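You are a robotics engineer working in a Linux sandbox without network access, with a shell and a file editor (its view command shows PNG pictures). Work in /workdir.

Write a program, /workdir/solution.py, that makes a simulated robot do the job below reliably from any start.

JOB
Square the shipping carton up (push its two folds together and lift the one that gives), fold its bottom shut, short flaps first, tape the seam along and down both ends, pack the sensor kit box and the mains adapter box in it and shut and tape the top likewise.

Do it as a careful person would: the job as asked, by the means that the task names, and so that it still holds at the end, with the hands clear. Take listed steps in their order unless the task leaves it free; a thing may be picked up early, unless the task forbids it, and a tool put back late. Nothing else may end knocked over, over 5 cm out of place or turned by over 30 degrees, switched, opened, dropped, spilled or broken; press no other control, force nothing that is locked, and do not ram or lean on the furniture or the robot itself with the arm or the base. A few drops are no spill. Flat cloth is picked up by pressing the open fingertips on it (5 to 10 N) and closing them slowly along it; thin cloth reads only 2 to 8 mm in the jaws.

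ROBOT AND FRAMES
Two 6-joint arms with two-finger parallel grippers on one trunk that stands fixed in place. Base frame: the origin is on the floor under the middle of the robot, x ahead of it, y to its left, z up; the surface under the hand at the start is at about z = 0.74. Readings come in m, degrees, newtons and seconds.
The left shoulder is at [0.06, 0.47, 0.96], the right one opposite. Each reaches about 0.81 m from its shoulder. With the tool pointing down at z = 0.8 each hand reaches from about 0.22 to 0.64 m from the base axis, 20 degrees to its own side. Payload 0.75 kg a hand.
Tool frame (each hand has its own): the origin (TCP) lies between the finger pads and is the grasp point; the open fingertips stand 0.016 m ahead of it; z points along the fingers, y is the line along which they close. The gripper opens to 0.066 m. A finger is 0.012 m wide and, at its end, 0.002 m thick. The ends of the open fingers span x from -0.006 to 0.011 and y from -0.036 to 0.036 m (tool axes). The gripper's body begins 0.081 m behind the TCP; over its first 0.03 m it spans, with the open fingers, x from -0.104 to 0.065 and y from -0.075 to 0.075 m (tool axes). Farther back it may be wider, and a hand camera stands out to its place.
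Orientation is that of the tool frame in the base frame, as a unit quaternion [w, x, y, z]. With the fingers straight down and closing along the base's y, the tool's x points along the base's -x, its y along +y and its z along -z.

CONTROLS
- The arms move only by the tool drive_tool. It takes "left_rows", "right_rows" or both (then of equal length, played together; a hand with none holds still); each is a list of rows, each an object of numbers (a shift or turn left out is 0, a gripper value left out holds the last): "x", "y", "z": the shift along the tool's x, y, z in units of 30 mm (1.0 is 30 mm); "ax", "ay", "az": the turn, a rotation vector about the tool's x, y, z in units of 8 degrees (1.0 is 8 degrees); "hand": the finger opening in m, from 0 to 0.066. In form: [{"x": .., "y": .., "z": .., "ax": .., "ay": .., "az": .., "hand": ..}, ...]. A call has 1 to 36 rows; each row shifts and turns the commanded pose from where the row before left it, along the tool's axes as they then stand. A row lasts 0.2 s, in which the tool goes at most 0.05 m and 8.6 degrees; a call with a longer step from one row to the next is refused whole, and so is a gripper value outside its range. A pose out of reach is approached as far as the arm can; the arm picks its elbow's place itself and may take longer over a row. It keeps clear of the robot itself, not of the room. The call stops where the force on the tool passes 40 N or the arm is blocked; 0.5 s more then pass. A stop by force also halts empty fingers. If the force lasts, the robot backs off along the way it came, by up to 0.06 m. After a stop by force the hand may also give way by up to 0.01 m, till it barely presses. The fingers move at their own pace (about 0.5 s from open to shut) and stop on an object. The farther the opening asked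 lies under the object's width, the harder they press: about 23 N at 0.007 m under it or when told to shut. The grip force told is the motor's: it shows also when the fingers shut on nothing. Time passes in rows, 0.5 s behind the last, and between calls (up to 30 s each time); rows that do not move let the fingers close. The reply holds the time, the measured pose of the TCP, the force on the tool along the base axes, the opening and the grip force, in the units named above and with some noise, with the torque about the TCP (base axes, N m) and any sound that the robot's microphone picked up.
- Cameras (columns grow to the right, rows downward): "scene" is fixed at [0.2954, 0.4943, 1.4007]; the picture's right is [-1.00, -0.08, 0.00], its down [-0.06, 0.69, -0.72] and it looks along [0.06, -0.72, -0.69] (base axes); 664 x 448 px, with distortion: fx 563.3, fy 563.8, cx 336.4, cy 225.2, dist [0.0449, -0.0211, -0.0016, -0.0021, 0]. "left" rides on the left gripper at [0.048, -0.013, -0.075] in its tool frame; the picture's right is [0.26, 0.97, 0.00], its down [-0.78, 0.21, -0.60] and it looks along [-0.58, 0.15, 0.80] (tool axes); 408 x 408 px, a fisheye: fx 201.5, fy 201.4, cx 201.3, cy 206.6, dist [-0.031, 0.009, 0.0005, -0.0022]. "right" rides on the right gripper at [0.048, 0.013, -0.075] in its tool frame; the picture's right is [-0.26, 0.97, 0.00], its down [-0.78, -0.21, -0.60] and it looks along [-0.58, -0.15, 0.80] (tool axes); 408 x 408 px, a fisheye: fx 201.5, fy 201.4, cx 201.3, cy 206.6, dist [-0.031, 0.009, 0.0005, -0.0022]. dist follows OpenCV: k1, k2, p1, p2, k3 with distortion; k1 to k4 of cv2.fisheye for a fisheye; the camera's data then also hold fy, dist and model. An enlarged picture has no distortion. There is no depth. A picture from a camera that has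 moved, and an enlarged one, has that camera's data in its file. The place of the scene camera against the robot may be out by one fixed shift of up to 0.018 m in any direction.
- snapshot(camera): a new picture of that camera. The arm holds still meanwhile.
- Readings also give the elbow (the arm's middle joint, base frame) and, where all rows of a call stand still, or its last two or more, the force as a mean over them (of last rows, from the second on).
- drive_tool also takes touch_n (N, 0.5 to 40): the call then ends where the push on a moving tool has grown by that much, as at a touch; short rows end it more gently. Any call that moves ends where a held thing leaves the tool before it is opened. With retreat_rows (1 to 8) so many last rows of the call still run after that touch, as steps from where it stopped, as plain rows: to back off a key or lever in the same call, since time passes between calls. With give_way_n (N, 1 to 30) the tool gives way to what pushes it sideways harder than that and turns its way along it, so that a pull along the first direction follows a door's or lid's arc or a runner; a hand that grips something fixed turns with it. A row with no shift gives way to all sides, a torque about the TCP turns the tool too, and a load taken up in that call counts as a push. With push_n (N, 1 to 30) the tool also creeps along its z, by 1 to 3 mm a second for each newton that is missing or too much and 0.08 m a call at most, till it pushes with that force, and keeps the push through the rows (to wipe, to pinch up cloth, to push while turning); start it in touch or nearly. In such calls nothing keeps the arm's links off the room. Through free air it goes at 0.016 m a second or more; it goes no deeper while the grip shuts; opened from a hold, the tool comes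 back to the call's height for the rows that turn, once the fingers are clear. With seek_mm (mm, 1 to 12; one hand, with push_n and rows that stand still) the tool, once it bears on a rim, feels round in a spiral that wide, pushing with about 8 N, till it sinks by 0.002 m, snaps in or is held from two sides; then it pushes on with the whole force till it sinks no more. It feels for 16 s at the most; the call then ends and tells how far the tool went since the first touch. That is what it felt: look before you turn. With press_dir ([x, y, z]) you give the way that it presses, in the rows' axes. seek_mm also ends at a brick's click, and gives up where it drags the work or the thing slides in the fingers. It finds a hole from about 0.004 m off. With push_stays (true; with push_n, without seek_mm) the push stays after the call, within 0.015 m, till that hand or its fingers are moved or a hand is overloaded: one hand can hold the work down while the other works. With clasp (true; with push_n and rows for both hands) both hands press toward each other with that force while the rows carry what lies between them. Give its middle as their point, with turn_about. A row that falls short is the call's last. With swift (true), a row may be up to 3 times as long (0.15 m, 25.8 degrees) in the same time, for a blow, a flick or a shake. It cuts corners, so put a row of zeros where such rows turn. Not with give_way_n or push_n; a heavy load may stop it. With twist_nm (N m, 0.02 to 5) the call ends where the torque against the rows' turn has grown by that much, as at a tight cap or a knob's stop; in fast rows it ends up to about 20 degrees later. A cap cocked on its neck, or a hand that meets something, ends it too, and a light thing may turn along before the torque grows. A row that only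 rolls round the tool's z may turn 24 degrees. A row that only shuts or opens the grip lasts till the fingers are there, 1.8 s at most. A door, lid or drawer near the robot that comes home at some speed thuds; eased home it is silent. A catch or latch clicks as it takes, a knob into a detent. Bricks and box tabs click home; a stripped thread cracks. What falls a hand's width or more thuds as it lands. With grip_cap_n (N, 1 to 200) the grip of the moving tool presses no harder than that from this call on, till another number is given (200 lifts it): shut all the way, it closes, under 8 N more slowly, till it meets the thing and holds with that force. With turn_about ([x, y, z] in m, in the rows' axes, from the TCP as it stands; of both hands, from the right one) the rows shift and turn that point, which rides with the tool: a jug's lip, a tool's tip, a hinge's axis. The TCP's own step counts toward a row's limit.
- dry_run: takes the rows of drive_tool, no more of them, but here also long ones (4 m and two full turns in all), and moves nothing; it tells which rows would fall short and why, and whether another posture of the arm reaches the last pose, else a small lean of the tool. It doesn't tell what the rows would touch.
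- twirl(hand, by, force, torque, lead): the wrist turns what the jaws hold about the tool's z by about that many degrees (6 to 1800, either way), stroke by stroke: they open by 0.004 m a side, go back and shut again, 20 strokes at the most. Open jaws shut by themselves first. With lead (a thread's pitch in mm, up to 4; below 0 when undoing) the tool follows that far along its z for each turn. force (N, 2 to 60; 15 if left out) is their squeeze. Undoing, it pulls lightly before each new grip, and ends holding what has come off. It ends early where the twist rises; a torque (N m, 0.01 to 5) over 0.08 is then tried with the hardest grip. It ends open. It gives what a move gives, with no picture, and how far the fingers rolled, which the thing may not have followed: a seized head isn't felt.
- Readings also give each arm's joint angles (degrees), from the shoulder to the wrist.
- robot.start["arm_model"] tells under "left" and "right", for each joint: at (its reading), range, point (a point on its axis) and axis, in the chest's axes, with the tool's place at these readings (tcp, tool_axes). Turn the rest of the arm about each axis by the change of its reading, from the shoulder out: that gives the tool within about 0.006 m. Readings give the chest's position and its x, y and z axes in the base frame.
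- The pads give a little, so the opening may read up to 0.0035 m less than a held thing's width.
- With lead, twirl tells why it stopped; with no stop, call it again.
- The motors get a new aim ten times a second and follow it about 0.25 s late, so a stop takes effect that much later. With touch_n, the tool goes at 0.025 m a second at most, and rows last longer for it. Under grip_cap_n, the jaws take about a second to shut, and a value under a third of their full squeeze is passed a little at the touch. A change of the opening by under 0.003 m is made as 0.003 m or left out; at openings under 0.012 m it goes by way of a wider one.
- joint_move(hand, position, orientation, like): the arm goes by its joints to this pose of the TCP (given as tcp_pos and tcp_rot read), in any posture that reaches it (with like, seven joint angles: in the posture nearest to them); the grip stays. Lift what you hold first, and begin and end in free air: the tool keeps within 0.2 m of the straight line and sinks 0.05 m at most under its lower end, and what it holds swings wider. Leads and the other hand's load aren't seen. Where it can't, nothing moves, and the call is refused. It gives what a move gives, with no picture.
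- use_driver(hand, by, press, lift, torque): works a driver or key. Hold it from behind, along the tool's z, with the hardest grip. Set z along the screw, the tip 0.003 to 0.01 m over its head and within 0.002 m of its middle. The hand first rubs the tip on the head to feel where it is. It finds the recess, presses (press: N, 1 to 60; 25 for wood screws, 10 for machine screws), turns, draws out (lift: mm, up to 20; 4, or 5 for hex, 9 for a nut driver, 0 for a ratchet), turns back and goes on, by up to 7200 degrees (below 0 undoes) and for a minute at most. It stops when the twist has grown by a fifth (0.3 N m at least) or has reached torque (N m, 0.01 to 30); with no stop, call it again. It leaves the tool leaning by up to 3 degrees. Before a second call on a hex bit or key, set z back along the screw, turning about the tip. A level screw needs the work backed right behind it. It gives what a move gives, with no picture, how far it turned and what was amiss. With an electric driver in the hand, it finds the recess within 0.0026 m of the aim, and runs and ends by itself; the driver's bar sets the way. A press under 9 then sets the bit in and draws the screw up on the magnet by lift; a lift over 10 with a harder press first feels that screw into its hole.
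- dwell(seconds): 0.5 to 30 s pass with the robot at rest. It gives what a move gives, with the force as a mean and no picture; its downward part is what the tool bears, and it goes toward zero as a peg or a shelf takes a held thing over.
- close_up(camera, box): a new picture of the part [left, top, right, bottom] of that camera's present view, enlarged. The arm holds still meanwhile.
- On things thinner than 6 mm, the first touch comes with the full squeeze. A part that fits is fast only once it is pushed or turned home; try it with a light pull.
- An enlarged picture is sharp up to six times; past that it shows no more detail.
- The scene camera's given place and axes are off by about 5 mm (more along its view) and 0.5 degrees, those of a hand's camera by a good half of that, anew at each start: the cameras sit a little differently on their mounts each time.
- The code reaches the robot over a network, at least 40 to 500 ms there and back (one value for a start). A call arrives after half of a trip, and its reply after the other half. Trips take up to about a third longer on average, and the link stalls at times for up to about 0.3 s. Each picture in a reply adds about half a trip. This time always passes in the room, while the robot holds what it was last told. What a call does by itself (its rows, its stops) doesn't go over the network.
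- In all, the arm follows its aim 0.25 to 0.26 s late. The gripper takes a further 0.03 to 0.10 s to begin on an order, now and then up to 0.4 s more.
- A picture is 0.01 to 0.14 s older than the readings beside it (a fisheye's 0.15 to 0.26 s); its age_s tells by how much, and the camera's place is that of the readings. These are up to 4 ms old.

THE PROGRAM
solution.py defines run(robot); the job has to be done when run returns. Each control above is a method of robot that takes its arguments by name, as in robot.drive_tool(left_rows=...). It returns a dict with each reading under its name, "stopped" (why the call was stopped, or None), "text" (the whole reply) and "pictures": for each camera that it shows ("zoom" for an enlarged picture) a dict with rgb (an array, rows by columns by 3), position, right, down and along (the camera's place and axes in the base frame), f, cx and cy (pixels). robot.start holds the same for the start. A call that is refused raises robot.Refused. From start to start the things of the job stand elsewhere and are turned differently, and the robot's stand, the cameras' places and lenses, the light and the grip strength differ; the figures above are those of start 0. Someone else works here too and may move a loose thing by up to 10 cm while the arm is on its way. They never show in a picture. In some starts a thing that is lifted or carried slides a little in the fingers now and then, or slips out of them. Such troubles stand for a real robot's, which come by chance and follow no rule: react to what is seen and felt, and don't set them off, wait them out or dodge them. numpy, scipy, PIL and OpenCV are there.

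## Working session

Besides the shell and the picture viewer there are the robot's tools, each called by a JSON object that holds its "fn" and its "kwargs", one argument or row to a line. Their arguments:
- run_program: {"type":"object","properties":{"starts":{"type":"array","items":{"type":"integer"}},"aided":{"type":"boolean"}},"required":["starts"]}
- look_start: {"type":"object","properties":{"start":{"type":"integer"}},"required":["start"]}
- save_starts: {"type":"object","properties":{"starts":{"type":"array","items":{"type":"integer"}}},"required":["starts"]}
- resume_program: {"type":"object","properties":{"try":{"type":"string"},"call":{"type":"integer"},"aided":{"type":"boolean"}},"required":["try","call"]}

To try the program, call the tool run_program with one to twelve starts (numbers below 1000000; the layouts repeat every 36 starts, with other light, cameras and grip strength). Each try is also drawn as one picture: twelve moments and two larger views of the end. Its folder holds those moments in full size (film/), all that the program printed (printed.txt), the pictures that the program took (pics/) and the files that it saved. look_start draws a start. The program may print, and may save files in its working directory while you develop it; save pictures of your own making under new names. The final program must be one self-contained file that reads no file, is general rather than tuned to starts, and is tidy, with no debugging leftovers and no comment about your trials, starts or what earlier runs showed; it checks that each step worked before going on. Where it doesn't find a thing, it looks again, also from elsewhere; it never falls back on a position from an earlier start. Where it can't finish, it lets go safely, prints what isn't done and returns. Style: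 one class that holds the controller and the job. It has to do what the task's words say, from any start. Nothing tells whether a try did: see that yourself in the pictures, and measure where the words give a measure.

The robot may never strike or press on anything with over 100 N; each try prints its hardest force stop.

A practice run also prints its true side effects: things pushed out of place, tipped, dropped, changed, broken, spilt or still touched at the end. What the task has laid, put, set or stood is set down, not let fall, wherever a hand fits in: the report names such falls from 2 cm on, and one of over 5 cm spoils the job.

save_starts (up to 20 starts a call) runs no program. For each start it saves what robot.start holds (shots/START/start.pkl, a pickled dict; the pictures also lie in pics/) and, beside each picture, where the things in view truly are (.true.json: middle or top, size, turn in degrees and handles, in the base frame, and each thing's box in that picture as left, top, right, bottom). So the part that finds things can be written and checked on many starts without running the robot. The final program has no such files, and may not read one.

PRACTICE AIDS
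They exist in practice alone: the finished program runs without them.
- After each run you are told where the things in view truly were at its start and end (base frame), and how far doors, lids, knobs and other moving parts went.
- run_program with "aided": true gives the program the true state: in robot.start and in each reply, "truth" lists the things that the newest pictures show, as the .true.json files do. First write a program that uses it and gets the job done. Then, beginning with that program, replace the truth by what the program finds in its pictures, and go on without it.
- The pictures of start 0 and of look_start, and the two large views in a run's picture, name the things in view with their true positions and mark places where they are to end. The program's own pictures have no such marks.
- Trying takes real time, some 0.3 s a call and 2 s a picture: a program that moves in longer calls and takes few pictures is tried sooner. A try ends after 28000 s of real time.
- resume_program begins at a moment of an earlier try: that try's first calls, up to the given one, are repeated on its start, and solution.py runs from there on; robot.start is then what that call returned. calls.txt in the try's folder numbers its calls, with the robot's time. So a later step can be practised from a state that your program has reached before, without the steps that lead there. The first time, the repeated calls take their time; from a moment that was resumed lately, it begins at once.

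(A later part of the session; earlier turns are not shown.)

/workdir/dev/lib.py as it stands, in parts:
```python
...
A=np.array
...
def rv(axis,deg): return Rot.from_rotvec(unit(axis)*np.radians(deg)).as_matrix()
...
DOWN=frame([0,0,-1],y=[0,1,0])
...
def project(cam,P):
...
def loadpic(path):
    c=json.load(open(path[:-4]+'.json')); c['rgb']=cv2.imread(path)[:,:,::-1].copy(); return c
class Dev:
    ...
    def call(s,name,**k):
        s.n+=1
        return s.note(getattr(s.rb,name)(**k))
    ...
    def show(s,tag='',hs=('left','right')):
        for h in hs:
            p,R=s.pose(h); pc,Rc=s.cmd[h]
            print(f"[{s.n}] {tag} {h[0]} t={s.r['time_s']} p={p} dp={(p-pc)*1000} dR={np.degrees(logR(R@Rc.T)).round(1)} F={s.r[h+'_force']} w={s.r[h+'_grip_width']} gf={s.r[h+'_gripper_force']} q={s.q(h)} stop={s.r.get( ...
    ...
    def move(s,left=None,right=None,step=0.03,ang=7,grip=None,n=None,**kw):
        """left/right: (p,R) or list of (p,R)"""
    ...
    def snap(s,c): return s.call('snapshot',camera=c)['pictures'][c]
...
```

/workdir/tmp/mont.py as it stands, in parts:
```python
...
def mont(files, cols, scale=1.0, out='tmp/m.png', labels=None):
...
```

View /workdir/tmp/m.png

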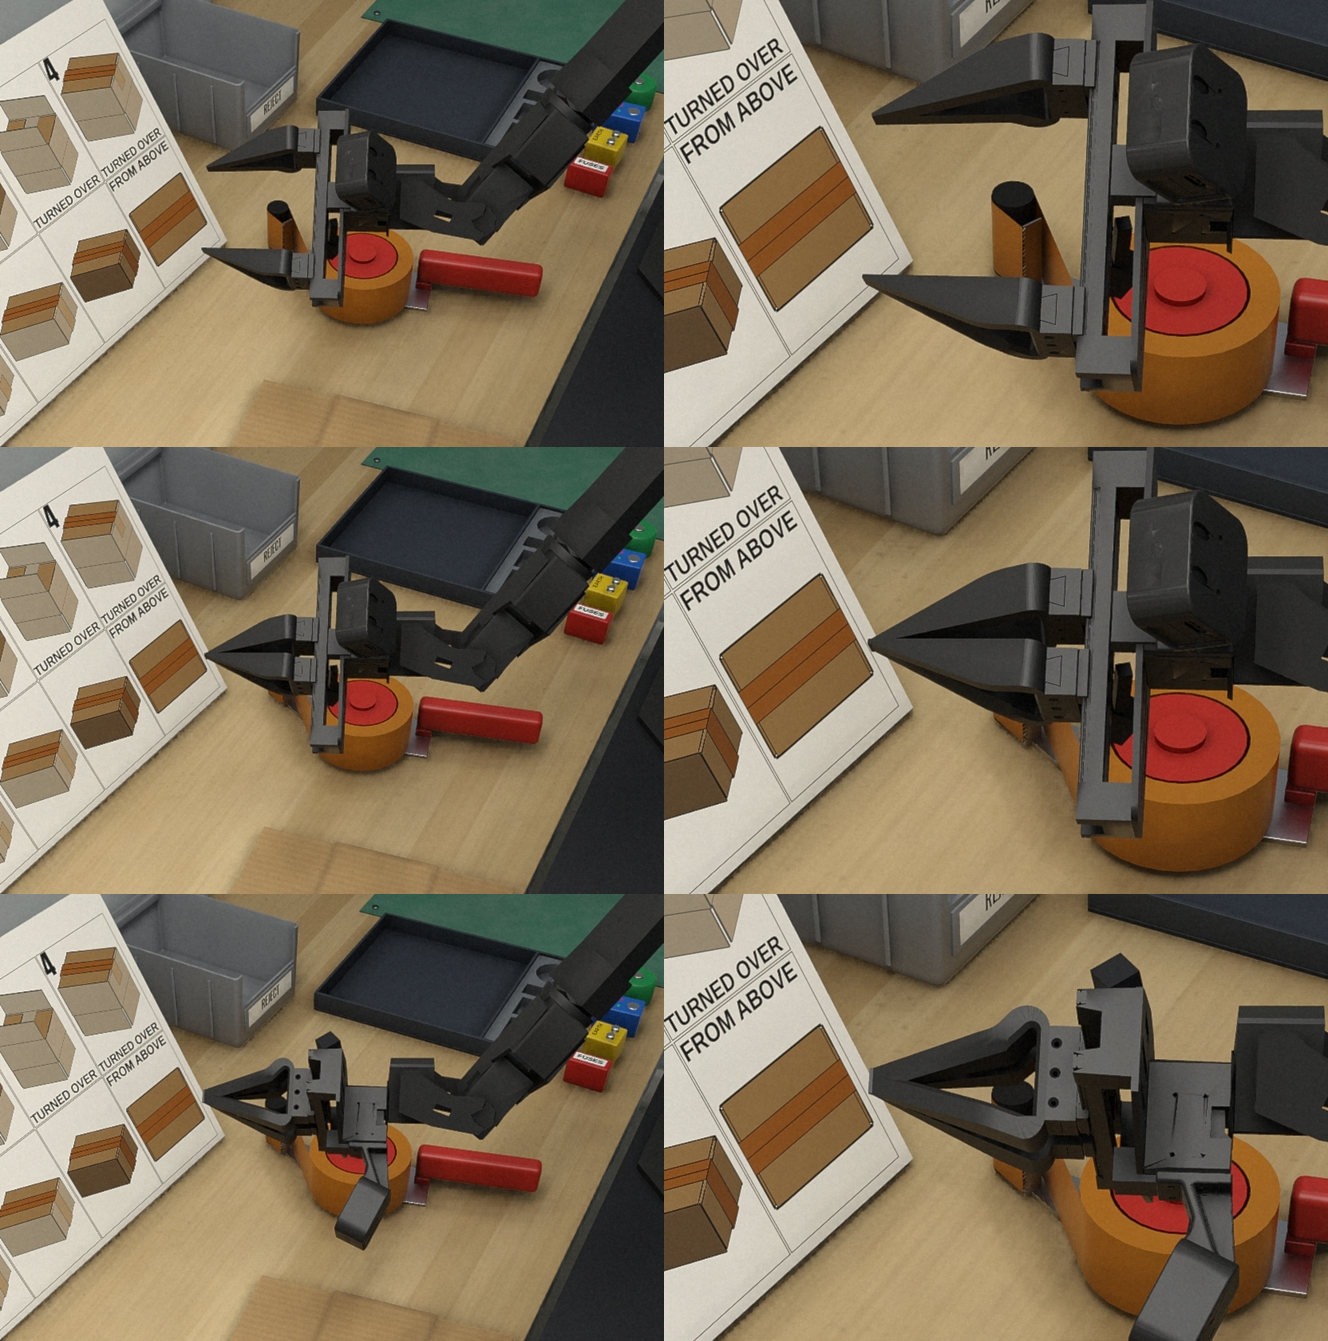

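```bash
cd /workdir; cat >> dev/lib.py <<'E'
def tip(p,R): return (A(p,float)-R[:,2]*0.016,R)
def aim(yaw,elev,roll=0):
    """tool pointing along heading yaw, elev below horizontal; roll 0: bracket on top"""
    return rv(Z,yaw)@rv(Y,-(90-elev))@DOWN@rv(Z,roll)
def ang(d):
    T=d.truth; s=''
    for k,t in T.items():
        if 'now' in t and 'carton' in k: s+=f"{''.join(w[0] for w in k.split()[2:])}={t['now']:.0f} "
    c=T.get('shipping carton')
    if c: s+=f"| c={c['centre']} yaw={c['yaw']} tilt={c['tilt']}"
    return s
E
cat > solution.py <<'E'
import sys; sys.path.insert(0,'/workdir/dev')
from lib import *
def run(robot):
    d=Dev(robot)
    RL=aim(-90,48); RR=aim(90,48)
    x=0.376
    d.move(left=tip([x,0.055,0.85],RL),right=tip([x,-0.335,0.85],RR),grip={'left':0.0,'right':0.0}); d.show('above')
    d.snap('left');d.snap('right');d.snap('scene')
    for z in (0.76,0.75,0.745,0.74,0.735,0.73):
        d.move(left=tip([x,0.055,z],RL),right=tip([x,-0.335,z],RR)); d.show(f'z{z}')
    d.snap('left');d.snap('right')
    for y in (0.045,0.035,0.03):
        d.move(left=tip([x,y,0.735],RL),right=tip([x,-0.28-y,0.735],RR),step=0.005); d.show(f'y{y}'); print(ang(d))
    d.snap('scene'); print(ang(d))
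    for th in (10,20,30,45,60):
        t=np.radians(th)
        d.move(right=tip([x,-0.17-0.14*np.cos(t),0.737+0.14*np.sin(t)],RR),step=0.006); d.show(f'th{th}'); print(ang(d))
    d.snap('scene'); print(ang(d))
E
```

```text
(no output)
```

{"fn": "run_program", "kwargs": {
  "starts": [6],
  "aided": true
}}

```text
start 6: the program ran to its end; ended at 22 s after 22 calls; force stops 0; side effects: pk carton right is still touched; pk carton back is still touched; pk carton left is still touched; picture: runs/006_start6/film.png
truly, at the start (base frame, m): shipping carton middle [0.376, -0.065, 0.742], turned -90.0 degrees; sensor kit box middle [0.6, 0.076, 0.76], turned 90.0 degrees; shipping carton inside top [0.331, -0.065, 0.818], turned -90.0 degrees; mains adapter box middle [0.329, 0.132, 0.76], turned 146.0 degrees; shipping carton back wall middle [0.376, -0.215, 0.751], turned to 178.0 degrees (shut 90.0, open 0.0); shipping carton back bottom flap middle [0.287, -0.215, 0.751], turned to 0.0 degrees (shut 90.0, open 0.0); blue patch plug middle [0.422, 0.248, 0.746], turned -90.0 degrees; shipping carton back top flap middle [0.464, -0.215, 0.751], turned to 0.0 degrees (shut 90.0, open 0.0); blue patch lead middle [0.313, 0.272, 0.743]; blue patch plug middle [0.422, 0.296, 0.746], turned -90.0 degrees; shipping carton left wall middle [0.376, -0.035, 0.748], turned to 2.0 degrees (shut 90.0, open 0.0); shipping carton front bottom flap middle [0.287, -0.065, 0.742], turned to 0.0 degrees (shut 90.0, open 0.0); black patch plug middle [0.422, 0.352, 0.746], turned -90.0 degrees; shipping carton front top flap middle [0.464, -0.065, 0.742], turned to 0.0 degrees (shut 90.0, open 0.0); shipping carton left bottom flap middle [0.291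, -0.035, 0.748], turned to 0.0 degrees (shut 90.0, open 0.0); shipping carton left top flap middle [0.46, -0.035, 0.748], turned to 0.0 degrees (shut 90.0, open 0.0)
truly, at the end (base frame, m): shipping carton middle [0.377, -0.063, 0.742], turned -91.0 degrees; sensor kit box middle [0.6, 0.076, 0.76], turned 90.0 degrees; mains adapter box middle [0.332, 0.128, 0.76], turned 148.0 degrees; shipping carton left wall middle [0.378, 0.0, 0.806], turned to 54.9 degrees (shut 90.0, open 0.0); shipping carton left top flap middle [0.463, -0.001, 0.806], turned to 0.0 degrees (shut 90.0, open 0.0); shipping carton right wall middle [0.375, -0.213, 0.804], turned to 54.9 degrees (shut 90.0, open 0.0); shipping carton right top flap middle [0.46, -0.214, 0.804], turned to -0.0 degrees (shut 90.0, open 0.0); shipping carton back wall middle [0.376, -0.149, 0.868], turned to 125.1 degrees (shut 90.0, open 0.0); shipping carton left bottom flap middle [0.293, 0.002, 0.806], turned to 0.0 degrees (shut 90.0, open 0.0); shipping carton front top flap middle [0.466, -0.065, 0.742], turned to 0.2 degrees (shut 90.0, open 0.0); shipping carton right bottom flap middle [0.29, -0.211, 0.804], turned to -0.0 degrees (shut 90.0, open 0.0); shipping carton back top flap middle [0.465, -0.151, 0.868], turned to 0.0 degrees (shut 90.0, open 0.0); shipping carton back bottom flap middle [0.287, -0.148, 0.868], turned to 0.0 degrees (shut 90.0, open 0.0); shipping carton front bottom flap middle [0.288, -0.062, 0.742], turned to 0.0 degrees (shut 90.0, open 0.0); blue patch plug middle [0.422, 0.248, 0.746], turned -90.0 degrees; red tape gun middle [0.434, -0.455, 0.769], turned 8.0 degrees
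truly, parts that move: shipping carton back wall turns from 90 (shut) to 0 (open) degrees: 178 at the start, 125.1 to 178 on the way, 125.1 at the end; shipping carton back bottom flap turns from 90 (shut) to 0 (open) degrees: 0 at the start, 0 to 0 on the way, 0 at the end; shipping carton back top flap turns from 90 (shut) to 0 (open) degrees: 0 at the start, 0 to 0 on the way, 0 at the end; shipping carton left wall turns from 90 (shut) to 0 (open) degrees: 2 at the start, 2 to 54.9 on the way, 54.9 at the end; shipping carton front bottom flap turns from 90 (shut) to 0 (open) degrees: 0 at the start, 0 to 0 on the way, 0 at the end; shipping carton front top flap turns from 90 (shut) to 0 (open) degrees: 0 at the start, 0 to 0.2 on the way, 0.2 at the end; shipping carton left bottom flap turns from 90 (shut) to 0 (open) degrees: 0 at the start, 0 to 0 on the way, 0 at the end; shipping carton left top flap turns from 90 (shut) to 0 (open) degrees: 0 at the start, 0 to 0 on the way, 0 at the end
0481 0.765 ] dp=[23.8     7.3939 18.1097] dR=[-1.6 -1.4  2.5] F=[-2.5, 10.0, 17.5] w=0.0 gf=25.8 q=[  40.8   42.3   98.4   80.3   29.8 -117.1] stop=None
[17] th10 r t=14.4 p=[ 0.3809 -0.3242  0.7698] dp=[ 4.9    -5.6208 -3.4011] dR=[ 0.1  0.  -1.4] F=[2.5, -4.7, -4.5] w=0.0 gf=25.3 q=[   2.2   29.2  127.3   68.8   45.8 -146.2] stop=None
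bw=178 bbf=0 btf=0 lw=2 fbf=0 ftf=0 lbf=0 ltf=0 rw=2 rtf=-0 rbf=-0 | c=[0.376, -0.06, 0.747] yaw=-91.0 tilt=3
[18] th20 l t=16.0 p=[0.3999 0.048  0.765 ] dp=[23.9     7.2939 18.1097] dR=[-1.6 -1.3  2.6] F=[-2.3, 12.1, 17.4] w=0.0 gf=25.9 q=[  40.8   42.3   98.4   80.3   29.8 -117.1] stop=None
[18] th20 r t=16.0 p=[ 0.383  -0.3222  0.7931] dp=[ 7.     -9.9369 -3.6731] dR=[-0.1 -0.1 -2. ] F=[3.5, -6.5, -4.7] w=0.0 gf=25.9 q=[   2.6   24.7  127.6   65.9   46.8 -140.8] stop=None
bw=178 bbf=0 btf=0 lw=2 fbf=0 ftf=0 lbf=0 ltf=0 rw=2 rtf=-0 rbf=-0 | c=[0.375, -0.06, 0.754] yaw=-91.0 tilt=7
[19] th30 l t=17.6 p=[0.4001 0.048  0.7649] dp=[24.1     7.2939 18.0097] dR=[-1.6 -1.4  2.5] F=[-2.5, 12.2, 17.8] w=0.0 gf=25.6 q=[  40.7   42.3   98.3   80.3   29.8 -117. ] stop=None
[19] th30 r t=17.6 p=[ 0.3854 -0.3183  0.8157] dp=[  9.4    -16.3504  -3.1903] dR=[-0.3 -0.2 -2.8] F=[2.2, -10.2, -1.9] w=0.0 gf=26.1 q=[   3.4   20.5  127.7   63.5   47.6 -135.3] stop=None
bw=178 bbf=0 btf=0 lw=2 fbf=0 ftf=0 lbf=0 ltf=0 rw=2 rtf=-0 rbf=-0 | c=[0.375, -0.059, 0.761] yaw=-91.0 tilt=10
[20] th45 l t=19.6 p=[0.4002 0.0484 0.7646] dp=[24.2     7.6939 17.7097] dR=[-1.5 -1.5  2.6] F=[-3.3, 15.1, 19.1] w=0.0 gf=25.2 q=[  40.7   42.4   98.3   80.2   29.8 -116.9] stop=None
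[20] th45 r t=19.6 p=[ 0.3903 -0.3112  0.8434] dp=[ 14.3    -31.499   -4.4853] dR=[-0.8 -0.4 -5. ] F=[-1.4, -18.5, 1.7] w=0.0 gf=25.9 q=[   5.    15.6  127.3   61.    47.7 -127.3] stop=None
bw=178 bbf=0 btf=0 lw=2 fbf=0 ftf=0 lbf=0 ltf=0 rw=2 rtf=-0 rbf=-0 | c=[0.375, -0.057, 0.769] yaw=-91.0 tilt=15
[21] th60 l t=21.6 p=[0.4016 0.0493 0.7652] dp=[25.6     8.5939 18.3097] dR=[-1.6 -1.5  2.7] F=[-4.5, 16.7, 20.5] w=0.0 gf=26.0 q=[  40.5   42.3   98.3   80.1   29.9 -116.9] stop=None
[21] th60 r t=21.6 p=[ 0.3836 -0.2647  0.8684] dp=[  7.6    -13.9939  -1.7339] dR=[ 0.   0.1 -2.4] F=[-1.5, -9.4, 1.3] w=0.0 gf=26.1 q=[  12.7   12.9  124.9   60.    48.2 -119.3] stop=None
bw=125 bbf=0 btf=0 lw=55 fbf=0 ftf=0 lbf=0 ltf=0 rw=55 rtf=-0 rbf=-0 | c=[0.377, -0.063, 0.742] yaw=-91.0 tilt=0
bw=125 bbf=0 btf=0 lw=55 fbf=0 ftf=0 lbf=0 ltf=0 rw=55 rtf=-0 rbf=-0 | c=[0.377, -0.063, 0.742] yaw=-91.0 tilt=0
```

```bash
cd /workdir; head -32 runs/006_start6/printed.txt | cut -c1-130
```

```text
[1] above l t=3.5 p=[0.3732 0.0659 0.8634] dp=[-2.8     0.1939  1.5097] dR=[-0.  -0.   0.2] F=[-3.9, 2.3, 1.0] w=0.0 gf=26.1 q=[ 4
[1] above r t=3.5 p=[ 0.3721 -0.3423  0.8624] dp=[-3.9     3.4061  0.5097] dR=[ 0.6  0.3 -0.1] F=[-4.4, -0.4, 1.6] w=0.0 gf=25.3 q
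[5] z0.76 l t=5.1 p=[0.3736 0.0646 0.7741] dp=[-2.4    -1.1061  2.2097] dR=[ 0.1 -0.1 -0.2] F=[-2.8, 2.9, 1.7] w=0.0 gf=25.9 q=[  
[5] z0.76 r t=5.1 p=[ 0.3742 -0.3425  0.7745] dp=[-1.8     3.2061  2.6097] dR=[0.7 0.2 0.2] F=[-2.7, -0.7, 2.3] w=0.0 gf=25.8 q=[ 
[6] z0.75 l t=5.9 p=[0.3768 0.0622 0.7702] dp=[ 0.8    -3.5061  8.3097] dR=[-0.8 -0.4  0.2] F=[-1.9, 1.7, 7.1] w=0.0 gf=25.5 q=[  
[6] z0.75 r t=5.9 p=[ 0.3743 -0.3424  0.7649] dp=[-1.7     3.3061  3.0097] dR=[ 0.7  0.3 -0.1] F=[-2.4, 0.0, 3.1] w=0.0 gf=26.0 q=
[7] z0.745 l t=6.7 p=[0.3791 0.0606 0.7685] dp=[ 3.1    -5.1061 11.6097] dR=[-1.2 -0.5  0.5] F=[-1.0, 1.3, 10.6] w=0.0 gf=25.6 q=[
[7] z0.745 r t=6.7 p=[ 0.3745 -0.3422  0.76  ] dp=[-1.5     3.5061  3.1097] dR=[ 0.7  0.2 -0.2] F=[-3.1, -0.1, 3.2] w=0.0 gf=25.7 
[8] z0.74 l t=7.5 p=[0.3808 0.0592 0.7674] dp=[ 4.8    -6.5061 15.5097] dR=[-1.5 -0.7  0.4] F=[-2.4, 3.9, 14.1] w=0.0 gf=26.1 q=[ 
[8] z0.74 r t=7.5 p=[ 0.3748 -0.3422  0.7553] dp=[-1.2     3.5061  3.4097] dR=[ 0.7  0.2 -0.2] F=[-2.9, 0.0, 3.3] w=0.0 gf=26.2 q=
[9] z0.735 l t=8.3 p=[0.3843 0.0572 0.7678] dp=[ 8.3    -8.5061 20.9097] dR=[-2.1 -1.1  0.9] F=[-2.3, 2.2, 17.7] w=0.0 gf=25.9 q=[
[9] z0.735 r t=8.3 p=[ 0.3742 -0.3424  0.7503] dp=[-1.8     3.3061  3.4097] dR=[ 0.7  0.2 -0.3] F=[-4.6, -0.9, 6.2] w=0.0 gf=25.7 
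[10] z0.73 l t=9.1 p=[0.3871 0.0553 0.7683] dp=[ 11.1    -10.4061  26.4097] dR=[-2.6 -1.3  1. ] F=[-2.4, 3.1, 21.6] w=0.0 gf=25.8 
[10] z0.73 r t=9.1 p=[ 0.3743 -0.3425  0.75  ] dp=[-1.7     3.2061  8.1097] dR=[ 1.3  0.2 -0. ] F=[-9.2, -5.9, 18.6] w=0.0 gf=25.7
[13] y0.045 l t=10.6 p=[0.3916 0.0528 0.7676] dp=[15.6    -2.9061 20.7097] dR=[-2.2 -1.4  1.4] F=[-0.8, 3.0, 14.6] w=0.0 gf=25.9 q
[13] y0.045 r t=10.6 p=[ 0.3765 -0.341   0.7502] dp=[ 0.5    -5.2939  3.3097] dR=[ 1.   0.3 -0.9] F=[-6.8, -10.2, 13.3] w=0.0 gf=2
bw=178 bbf=0 btf=0 lw=2 fbf=0 ftf=0 lbf=0 ltf=0 rw=2 rtf=-0 rbf=-0 | c=[0.376, -0.065, 0.742] yaw=-90.0 tilt=0
[14] y0.035 l t=11.6 p=[0.3979 0.0488 0.7659] dp=[21.9     3.0939 19.0097] dR=[-1.8 -1.5  2.3] F=[0.6, 6.0, 13.4] w=0.0 gf=25.6 q=
[14] y0.035 r t=11.6 p=[ 0.3761 -0.324   0.7508] dp=[0.1    1.7061 3.9097] dR=[ 0.6 -0.1 -0.1] F=[-3.6, -4.0, 4.4] w=0.0 gf=25.8 q
bw=178 bbf=0 btf=0 lw=2 fbf=0 ftf=0 lbf=0 ltf=0 rw=2 rtf=-0 rbf=-0 | c=[0.375, -0.06, 0.742] yaw=-90.0 tilt=0
[15] y0.03 l t=12.6 p=[0.3997 0.0484 0.7651] dp=[23.7     7.6939 18.2097] dR=[-1.6 -1.4  2.5] F=[-4.3, 12.9, 19.0] w=0.0 gf=25.5 q
[15] y0.03 r t=12.6 p=[ 0.3795 -0.3241  0.7505] dp=[ 3.5    -3.3939  3.6097] dR=[ 0.5 -0.4 -1. ] F=[-1.9, -4.2, 3.5] w=0.0 gf=25.1
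bw=178 bbf=0 btf=0 lw=2 fbf=0 ftf=0 lbf=0 ltf=0 rw=2 rtf=-0 rbf=-0 | c=[0.376, -0.06, 0.742] yaw=-90.0 tilt=0
bw=178 bbf=0 btf=0 lw=2 fbf=0 ftf=0 lbf=0 ltf=0 rw=2 rtf=-0 rbf=-0 | c=[0.376, -0.06, 0.742] yaw=-90.0 tilt=0
[17] th10 l t=14.4 p=[0.3998 0.0481 0.765 ] dp=[23.8     7.3939 18.1097] dR=[-1.6 -1.4  2.5] F=[-2.5, 10.0, 17.5] w=0.0 gf=25.8 q=
[17] th10 r t=14.4 p=[ 0.3809 -0.3242  0.7698] dp=[ 4.9    -5.6208 -3.4011] dR=[ 0.1  0.  -1.4] F=[2.5, -4.7, -4.5] w=0.0 gf=25.3 
bw=178 bbf=0 btf=0 lw=2 fbf=0 ftf=0 lbf=0 ltf=0 rw=2 rtf=-0 rbf=-0 | c=[0.376, -0.06, 0.747] yaw=-91.0 tilt=3
[18] th20 l t=16.0 p=[0.3999 0.048  0.765 ] dp=[23.9     7.2939 18.1097] dR=[-1.6 -1.3  2.6] F=[-2.3, 12.1, 17.4] w=0.0 gf=25.9 q=
[18] th20 r t=16.0 p=[ 0.383  -0.3222  0.7931] dp=[ 7.     -9.9369 -3.6731] dR=[-0.1 -0.1 -2. ] F=[3.5, -6.5, -4.7] w=0.0 gf=25.9 
bw=178 bbf=0 btf=0 lw=2 fbf=0 ftf=0 lbf=0 ltf=0 rw=2 rtf=-0 rbf=-0 | c=[0.375, -0.06, 0.754] yaw=-91.0 tilt=7
[19] th30 l t=17.6 p=[0.4001 0.048  0.7649] dp=[24.1     7.2939 18.0097] dR=[-1.6 -1.4  2.5] F=[-2.5, 12.2, 17.8] w=0.0 gf=25.6 q=
[19] th30 r t=17.6 p=[ 0.3854 -0.3183  0.8157] dp=[  9.4    -16.3504  -3.1903] dR=[-0.3 -0.2 -2.8] F=[2.2, -10.2, -1.9] w=0.0 gf=2
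```

View /workdir/runs/006_start6/film.png

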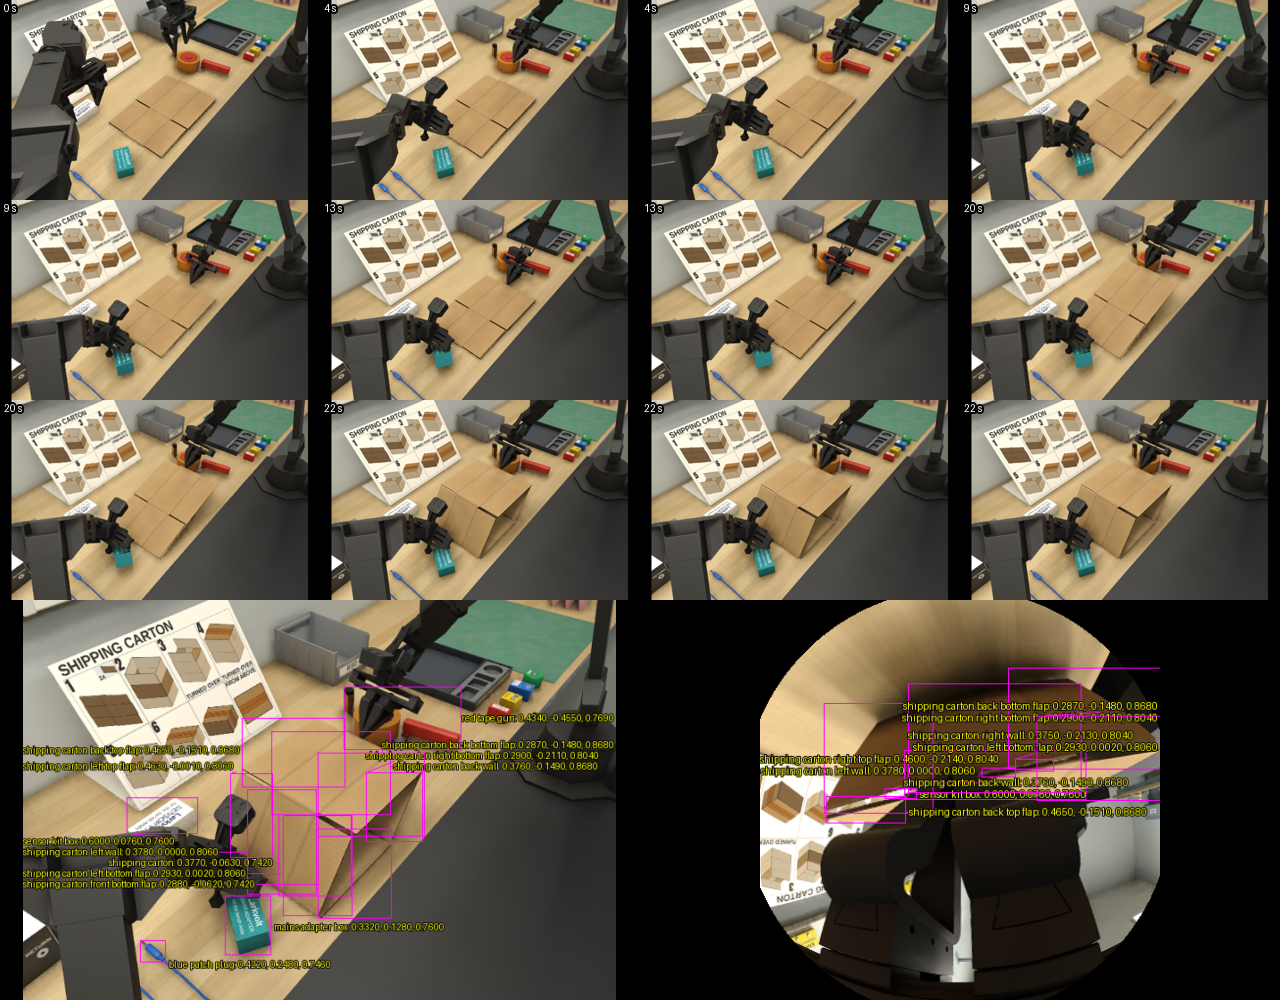

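```bash
cd /workdir; tail -3 runs/006_start6/calls.txt; cat > solution.py <<'E'
import sys; sys.path.insert(0,'/workdir/dev')
from lib import *
def run(robot):
    d=Dev(robot)
    RL=aim(-90,48); RR=aim(90,48)
    x=0.376
    d.cmd['left']=tip([x,0.03,0.735],RL)
    def arc(th,r=0.14):
        t=np.radians(th); return tip([x,-0.17-r*np.cos(t),0.737+r*np.sin(t)],RR)
    d.cmd['right']=arc(60)
    print(robot.start.keys())
    d.snap('scene'); print(ang(d))
    for th in (30,70,45,90,60,105,70,120,80):
        cur=getattr(d,'th',60); d.th=th
        d.move(right=[arc(a,0.13) for a in np.linspace(cur,th,5)[1:]],step=0.01); d.show(f'th{th}',['right']); print(ang(d))
        if th==90: d.move(left=tip([x,0.042,0.76],aim(-90,35)))
    for i in range(3):
        d.call('dwell',seconds=10); print(ang(d))
E
```

```text
20 19.6 s drive_tool
21 21.6 s drive_tool
22 21.6 s snapshot
```

{"fn": "resume_program", "kwargs": {
  "try": "006_start6",
  "call": 22,
  "aided": true
}}

```text
start 6: the program ran to its end; ended at 79 s after 14 calls; force stops 0; side effects: pk carton right is still touched; pk carton left is still touched; picture: runs/007_start6/film.png
truly, at the start (base frame, m): shipping carton middle [0.376, -0.065, 0.742], turned -90.0 degrees; sensor kit box middle [0.6, 0.076, 0.76], turned 90.0 degrees; shipping carton inside top [0.331, -0.065, 0.818], turned -90.0 degrees; mains adapter box middle [0.329, 0.132, 0.76], turned 146.0 degrees; shipping carton back wall middle [0.376, -0.215, 0.751], turned to 178.0 degrees (shut 90.0, open 0.0); shipping carton back bottom flap middle [0.287, -0.215, 0.751], turned to 0.0 degrees (shut 90.0, open 0.0); blue patch plug middle [0.422, 0.248, 0.746], turned -90.0 degrees; shipping carton back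 top flap middle [0.464, -0.215, 0.751], turned to 0.0 degrees (shut 90.0, open 0.0); blue patch lead middle [0.313, 0.272, 0.743]; blue patch plug middle [0.422, 0.296, 0.746], turned -90.0 degrees; shipping carton left wall middle [0.376, -0.035, 0.748], turned to 2.0 degrees (shut 90.0, open 0.0); shipping carton front bottom flap middle [0.287, -0.065, 0.742], turned to 0.0 degrees (shut 90.0, open 0.0); black patch plug middle [0.422, 0.352, 0.746], turned -90.0 degrees; shipping carton front top flap middle [0.464, -0.065, 0.742], turned to 0.0 degrees (shut 90.0, open 0.0); shipping carton left bottom flap middle [0.291, -0.035, 0.748], turned to 0.0 degrees (shut 90.0, open 0.0); shipping carton left top flap middle [0.46, -0.035, 0.748], turned to 0.0 degrees (shut 90.0, open 0.0)
truly, at the end (base frame, m): shipping carton middle [0.386, -0.055, 0.77], turned -89.0 degrees; sensor kit box middle [0.6, 0.076, 0.76], turned 90.0 degrees; shipping carton inside top [0.341, -0.035, 0.844], turned -89.0 degrees; mains adapter box middle [0.314, 0.136, 0.76], turned 146.0 degrees; shipping carton right wall middle [0.388, -0.189, 0.868], turned to 49.5 degrees (shut 90.0, open 0.0); shipping carton left wall middle [0.385, 0.017, 0.812], turned to 49.5 degrees (shut 90.0, open 0.0); shipping carton right bottom flap middle [0.303, -0.19, 0.868], turned to -0.0 degrees (shut 90.0, open 0.0); shipping carton right top flap middle [0.473, -0.187, 0.868], turned to -0.0 degrees (shut 90.0, open 0.0); shipping carton back wall middle [0.387, -0.117, 0.91], turned to 130.5 degrees (shut 90.0, open 0.0); shipping carton left bottom flap middle [0.3, 0.015, 0.812], turned to 0.0 degrees (shut 90.0, open 0.0); shipping carton left top flap middle [0.47, 0.018, 0.812],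 turned to 0.0 degrees (shut 90.0, open 0.0); shipping carton back bottom flap middle [0.298, -0.118, 0.91], turned to 0.0 degrees (shut 90.0, open 0.0); shipping carton back top flap middle [0.476, -0.115, 0.91], turned to 0.0 degrees (shut 90.0, open 0.0); shipping carton front bottom flap middle [0.297, -0.057, 0.77], turned to 0.1 degrees (shut 90.0, open 0.0); shipping carton front top flap middle [0.475, -0.054, 0.77], turned to 0.5 degrees (shut 90.0, open 0.0); blue patch plug middle [0.422, 0.248, 0.746], turned -90.0 degrees
truly, parts that move: shipping carton back wall turns from 90 (shut) to 0 (open) degrees: 178 at the start, 88.2 to 178 on the way, 130.5 at the end; shipping carton back bottom flap turns from 90 (shut) to 0 (open) degrees: 0 at the start, 0 to 0 on the way, 0 at the end; shipping carton back top flap turns from 90 (shut) to 0 (open) degrees: 0 at the start, 0 to 0 on the way, 0 at the end; shipping carton left wall turns from 90 (shut) to 0 (open) degrees: 2 at the start, 2 to 91.8 on the way, 49.5 at the end; shipping carton front bottom flap turns from 90 (shut) to 0 (open) degrees: 0 at the start, 0 to 0.1 on the way, 0.1 at the end; shipping carton front top flap turns from 90 (shut) to 0 (open) degrees: 0 at the start, 0 to 0.5 on the way, 0.5 at the end; shipping carton left bottom flap turns from 90 (shut) to 0 (open) degrees: 0 at the start, 0 to 0 on the way, 0 at the end; shipping carton left top flap turns from 90 (shut) to 0 (open) degrees: 0 at the start, 0 to 0 on the way, 0 at the end
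5] F=[-2.3, -13.6, 13.1] w=0.0 gf=25.9 q=[  15.9   12.4  122.8   61.5   46.6 -116.3] stop=None
lw=65 ltf=0 bw=116 lbf=0 ftf=0 rbf=-0 btf=0 bbf=0 fbf=0 | c=[0.377, -0.063, 0.742] yaw=-91.0 tilt=0
[4] th45 r t=29.5 p=[ 0.3891 -0.2839  0.851 ] dp=[ 13.1    -11.27    10.1858] dR=[ 0.5 -1.5 -2.5] F=[1.5, -11.9, 10.3] w=0.0 gf=25.7 q=[   9.1   15.4  126.1   62.8   47.6 -127.3] stop=None
lw=45 ltf=0 bw=135 lbf=0 ftf=0 rbf=-0 btf=0 bbf=0 fbf=0 | c=[0.377, -0.063, 0.742] yaw=-91.0 tilt=0
[5] th90 r t=32.5 p=[ 0.3893 -0.1839  0.8973] dp=[13.3    -3.1939 18.4097] dR=[ 2.  -1.8 -2. ] F=[0.5, -3.5, 14.1] w=0.0 gf=25.5 q=[  24.7   13.2  118.    62.2   43.7 -109.4] stop=None
lw=91 ltf=0 bw=89 lbf=0 ftf=0 rbf=-0 btf=0 bbf=0 fbf=0 | c=[0.377, -0.069, 0.742] yaw=-93.0 tilt=0
[7] th60 r t=35.7 p=[ 0.3866 -0.2491  0.8752] dp=[10.6    -3.3939 13.7264] dR=[ 1.3 -1.5 -1.5] F=[0.1, -7.6, 13.3] w=0.0 gf=25.7 q=[  14.7   12.9  123.9   62.1   47.6 -120.2] stop=None
lw=60 ltf=0 bw=120 lbf=0 ftf=0 rbf=-0 btf=0 bbf=0 fbf=0 | c=[0.381, -0.058, 0.742] yaw=-94.0 tilt=0
[8] th105 r t=38.7 p=[ 0.3792 -0.1504  0.8779] dp=[ 3.2    -3.3404  3.4393] dR=[ 0.3 -0.4 -0.4] F=[-1.6, -1.3, 1.6] w=0.0 gf=26.2 q=[  30.3   17.4  115.1   61.6   40.9 -105.9] stop=None
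lw=83 ltf=0 bw=97 lbf=0 ftf=0 rbf=-0 btf=0 bbf=0 fbf=0 | c=[0.393, -0.058, 0.791] yaw=-85.0 tilt=28
[9] th70 r t=40.9 p=[ 0.3761 -0.2235  0.8692] dp=[ 0.1     1.6687 -1.8504] dR=[-0.   0.5 -0.1] F=[4.5, 2.0, -2.7] w=0.0 gf=25.1 q=[  19.6   14.2  122.6   61.1   46.2 -115.7] stop=None
lw=56 ltf=0 bw=124 lbf=0 ftf=0 rbf=-0 btf=0 bbf=0 fbf=0 | c=[0.385, -0.057, 0.756] yaw=-90.0 tilt=8
[10] th120 r t=43.9 p=[ 0.3943 -0.1341  0.8688] dp=[ 18.3    -18.3939   7.3264] dR=[ 0.3 -1.1 -2.7] F=[-2.1, -14.6, 9.5] w=0.0 gf=26.0 q=[  31.8   20.7  111.8   62.7   38.  -104.4] stop=None
lw=51 ltf=0 bw=129 lbf=0 ftf=0 rbf=-0 btf=0 bbf=0 fbf=0 | c=[0.394, -0.039, 0.802] yaw=-84.0 tilt=35
[11] th80 r t=46.9 p=[ 0.3766 -0.2021  0.874 ] dp=[ 0.6     1.1804 -2.9153] dR=[-0.   0.5 -0.2] F=[5.0, 1.7, -2.5] w=0.0 gf=25.4 q=[  23.    14.6  120.6   61.1   44.9 -112. ] stop=None
lw=50 ltf=0 bw=130 lbf=0 ftf=0 rbf=-0 btf=0 bbf=0 fbf=0 | c=[0.386, -0.055, 0.77] yaw=-89.0 tilt=16
lw=50 ltf=0 bw=130 lbf=0 ftf=0 rbf=-0 btf=0 bbf=0 fbf=0 | c=[0.386, -0.055, 0.77] yaw=-89.0 tilt=16
lw=50 ltf=0 bw=130 lbf=0 ftf=0 rbf=-0 btf=0 bbf=0 fbf=0 | c=[0.386, -0.055, 0.77] yaw=-89.0 tilt=16
lw=50 ltf=0 bw=130 lbf=0 ftf=0 rbf=-0 btf=0 bbf=0 fbf=0 | c=[0.386, -0.055, 0.77] yaw=-89.0 tilt=16
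```

```bash
cd /workdir; head -6 runs/007_start6/printed.txt | cut -c1-330
```

```text
dict_keys(['stopped', 'text', 'time_s', 'left_tcp_pos', 'left_tcp_rot', 'left_force', 'left_wrist_torque', 'left_grip_width', 'left_gripper_force', 'left_joint angles', 'left_elbow', 'right_tcp_pos', 'right_tcp_rot', 'right_force', 'right_wrist_torque', 'right_grip_width', 'right_gripper_force', 'right_joint angles', 'right_elbo
lw=55 ltf=0 bw=125 lbf=0 ftf=0 rbf=-0 btf=0 bbf=0 fbf=0 | c=[0.377, -0.063, 0.742] yaw=-91.0 tilt=0
[2] th30 r t=24.3 p=[ 0.3891 -0.3059  0.8223] dp=[ 13.1    -12.6106   8.4097] dR=[ 0.3 -1.3 -2.4] F=[1.6, -12.2, 9.0] w=0.0 gf=25.7 q=[   5.4   19.9  127.2   64.9   47.1 -135. ] stop=None
lw=31 ltf=0 bw=149 lbf=0 ftf=0 rbf=-0 btf=0 bbf=0 fbf=0 | c=[0.377, -0.063, 0.742] yaw=-91.0 tilt=0
[3] th70 r t=27.3 p=[ 0.3923 -0.2429  0.8814] dp=[ 16.3    -17.7313  10.3496] dR=[ 1.  -1.1 -3.5] F=[-2.3, -13.6, 13.1] w=0.0 gf=25.9 q=[  15.9   12.4  122.8   61.5   46.6 -116.3] stop=None
lw=65 ltf=0 bw=116 lbf=0 ftf=0 rbf=-0 btf=0 bbf=0 fbf=0 | c=[0.377, -0.063, 0.742] yaw=-91.0 tilt=0
```

View /workdir/runs/007_start6/film.png

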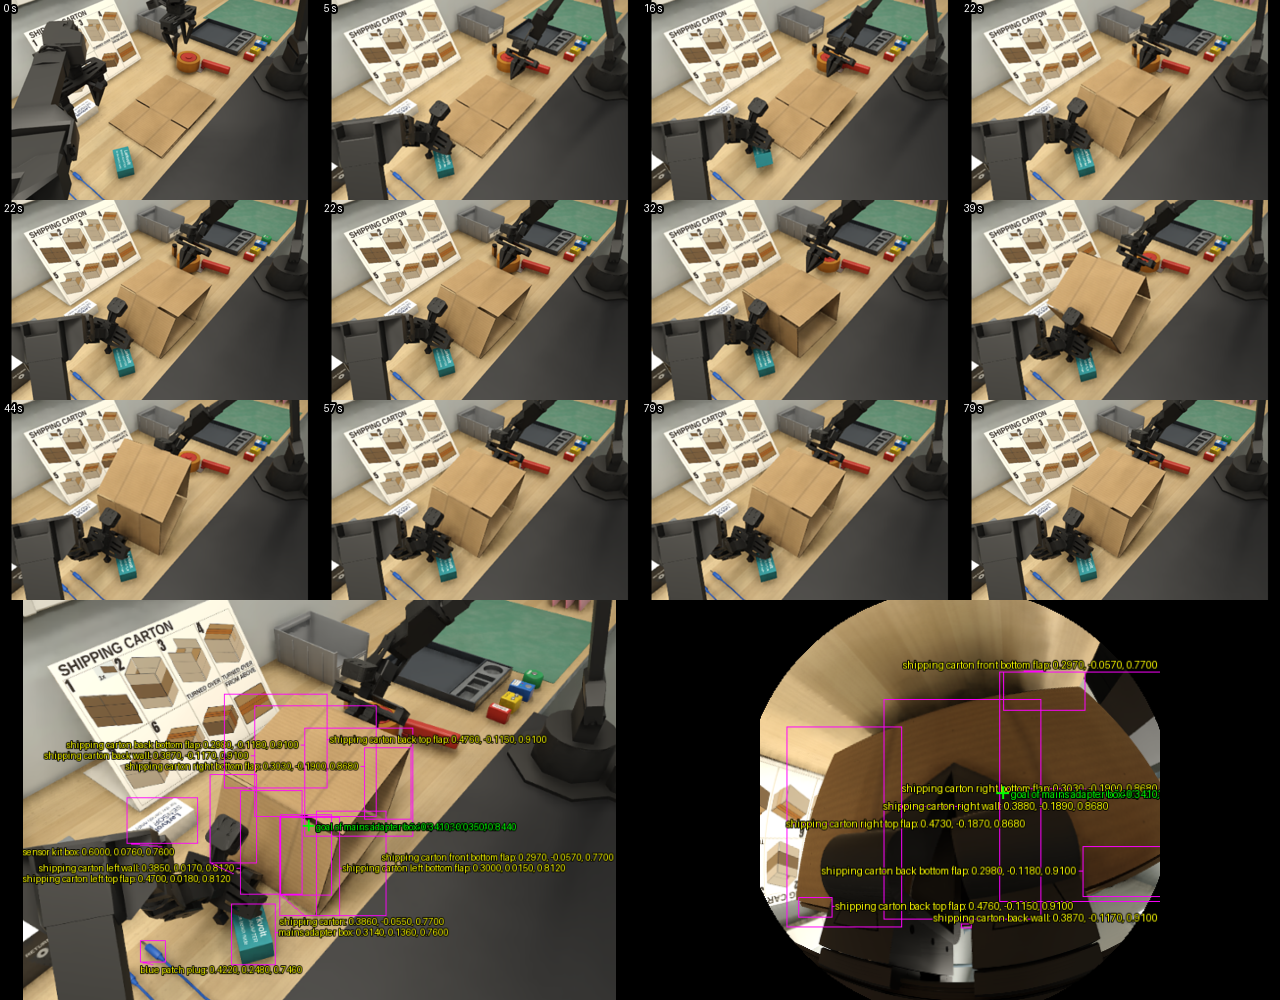

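```bash
cd /workdir; cat >> dev/lib.py <<'E'
def ortho(cam,c,yaw,z,half=(0.18,0.1),res=0.0005,grid=True):
    us=np.arange(-half[0],half[0],res); vs=np.arange(half[1],-half[1],-res)
    U,V=np.meshgrid(us,vs); R=rv(Z,yaw)
    P=np.stack([U,V,0*U],-1).reshape(-1,3)@R.T+[c[0],c[1],z]
    uv=project(cam,P).reshape(U.shape+(2,)).astype(np.float32)
    im=cv2.remap(cam['rgb'][:,:,::-1].copy(),uv[...,0],uv[...,1],cv2.INTER_CUBIC)
    if grid:
        for u in np.arange(-0.3,0.31,0.02):
            for v in np.arange(-0.3,0.31,0.02):
                cv2.circle(im,(int(round((u+half[0])/res)),int(round((half[1]-v)/res))),3 if abs(u)+abs(v)<1e-6 else 1,(255,255,0),-1)
    return im
E
python3 - <<'E'
import sys; sys.path[:0]=['dev','tmp']
from lib import *; from mont import mont
ims=[];lab=[]
for f,c,yaw in (('runs/004_start6/pics/018_right.png',[0.434,-0.455],8),('runs/004_start6/pics/015_right.png',[0.434,-0.455],8),('runs/004_start6/pics/016_zoom.png',[0.434,-0.455],8),('runs/004_start6/pics/019_zoom.png',[0.434,-0.455],8)):
    cam=loadpic(f); print(cam['position'])
    for z in (0.742,0.794):
        ims.append(ortho(cam,c,yaw,z,half=(0.19,0.09))); lab.append(z)
mont(ims,2,1,'tmp/m.png',lab)
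E
```

```text
[0.479, -0.4376, 0.9562]
[0.3989, -0.4394, 0.9762]
[0.3989, -0.4394, 0.9764]
[0.4793, -0.4377, 0.9561]
```

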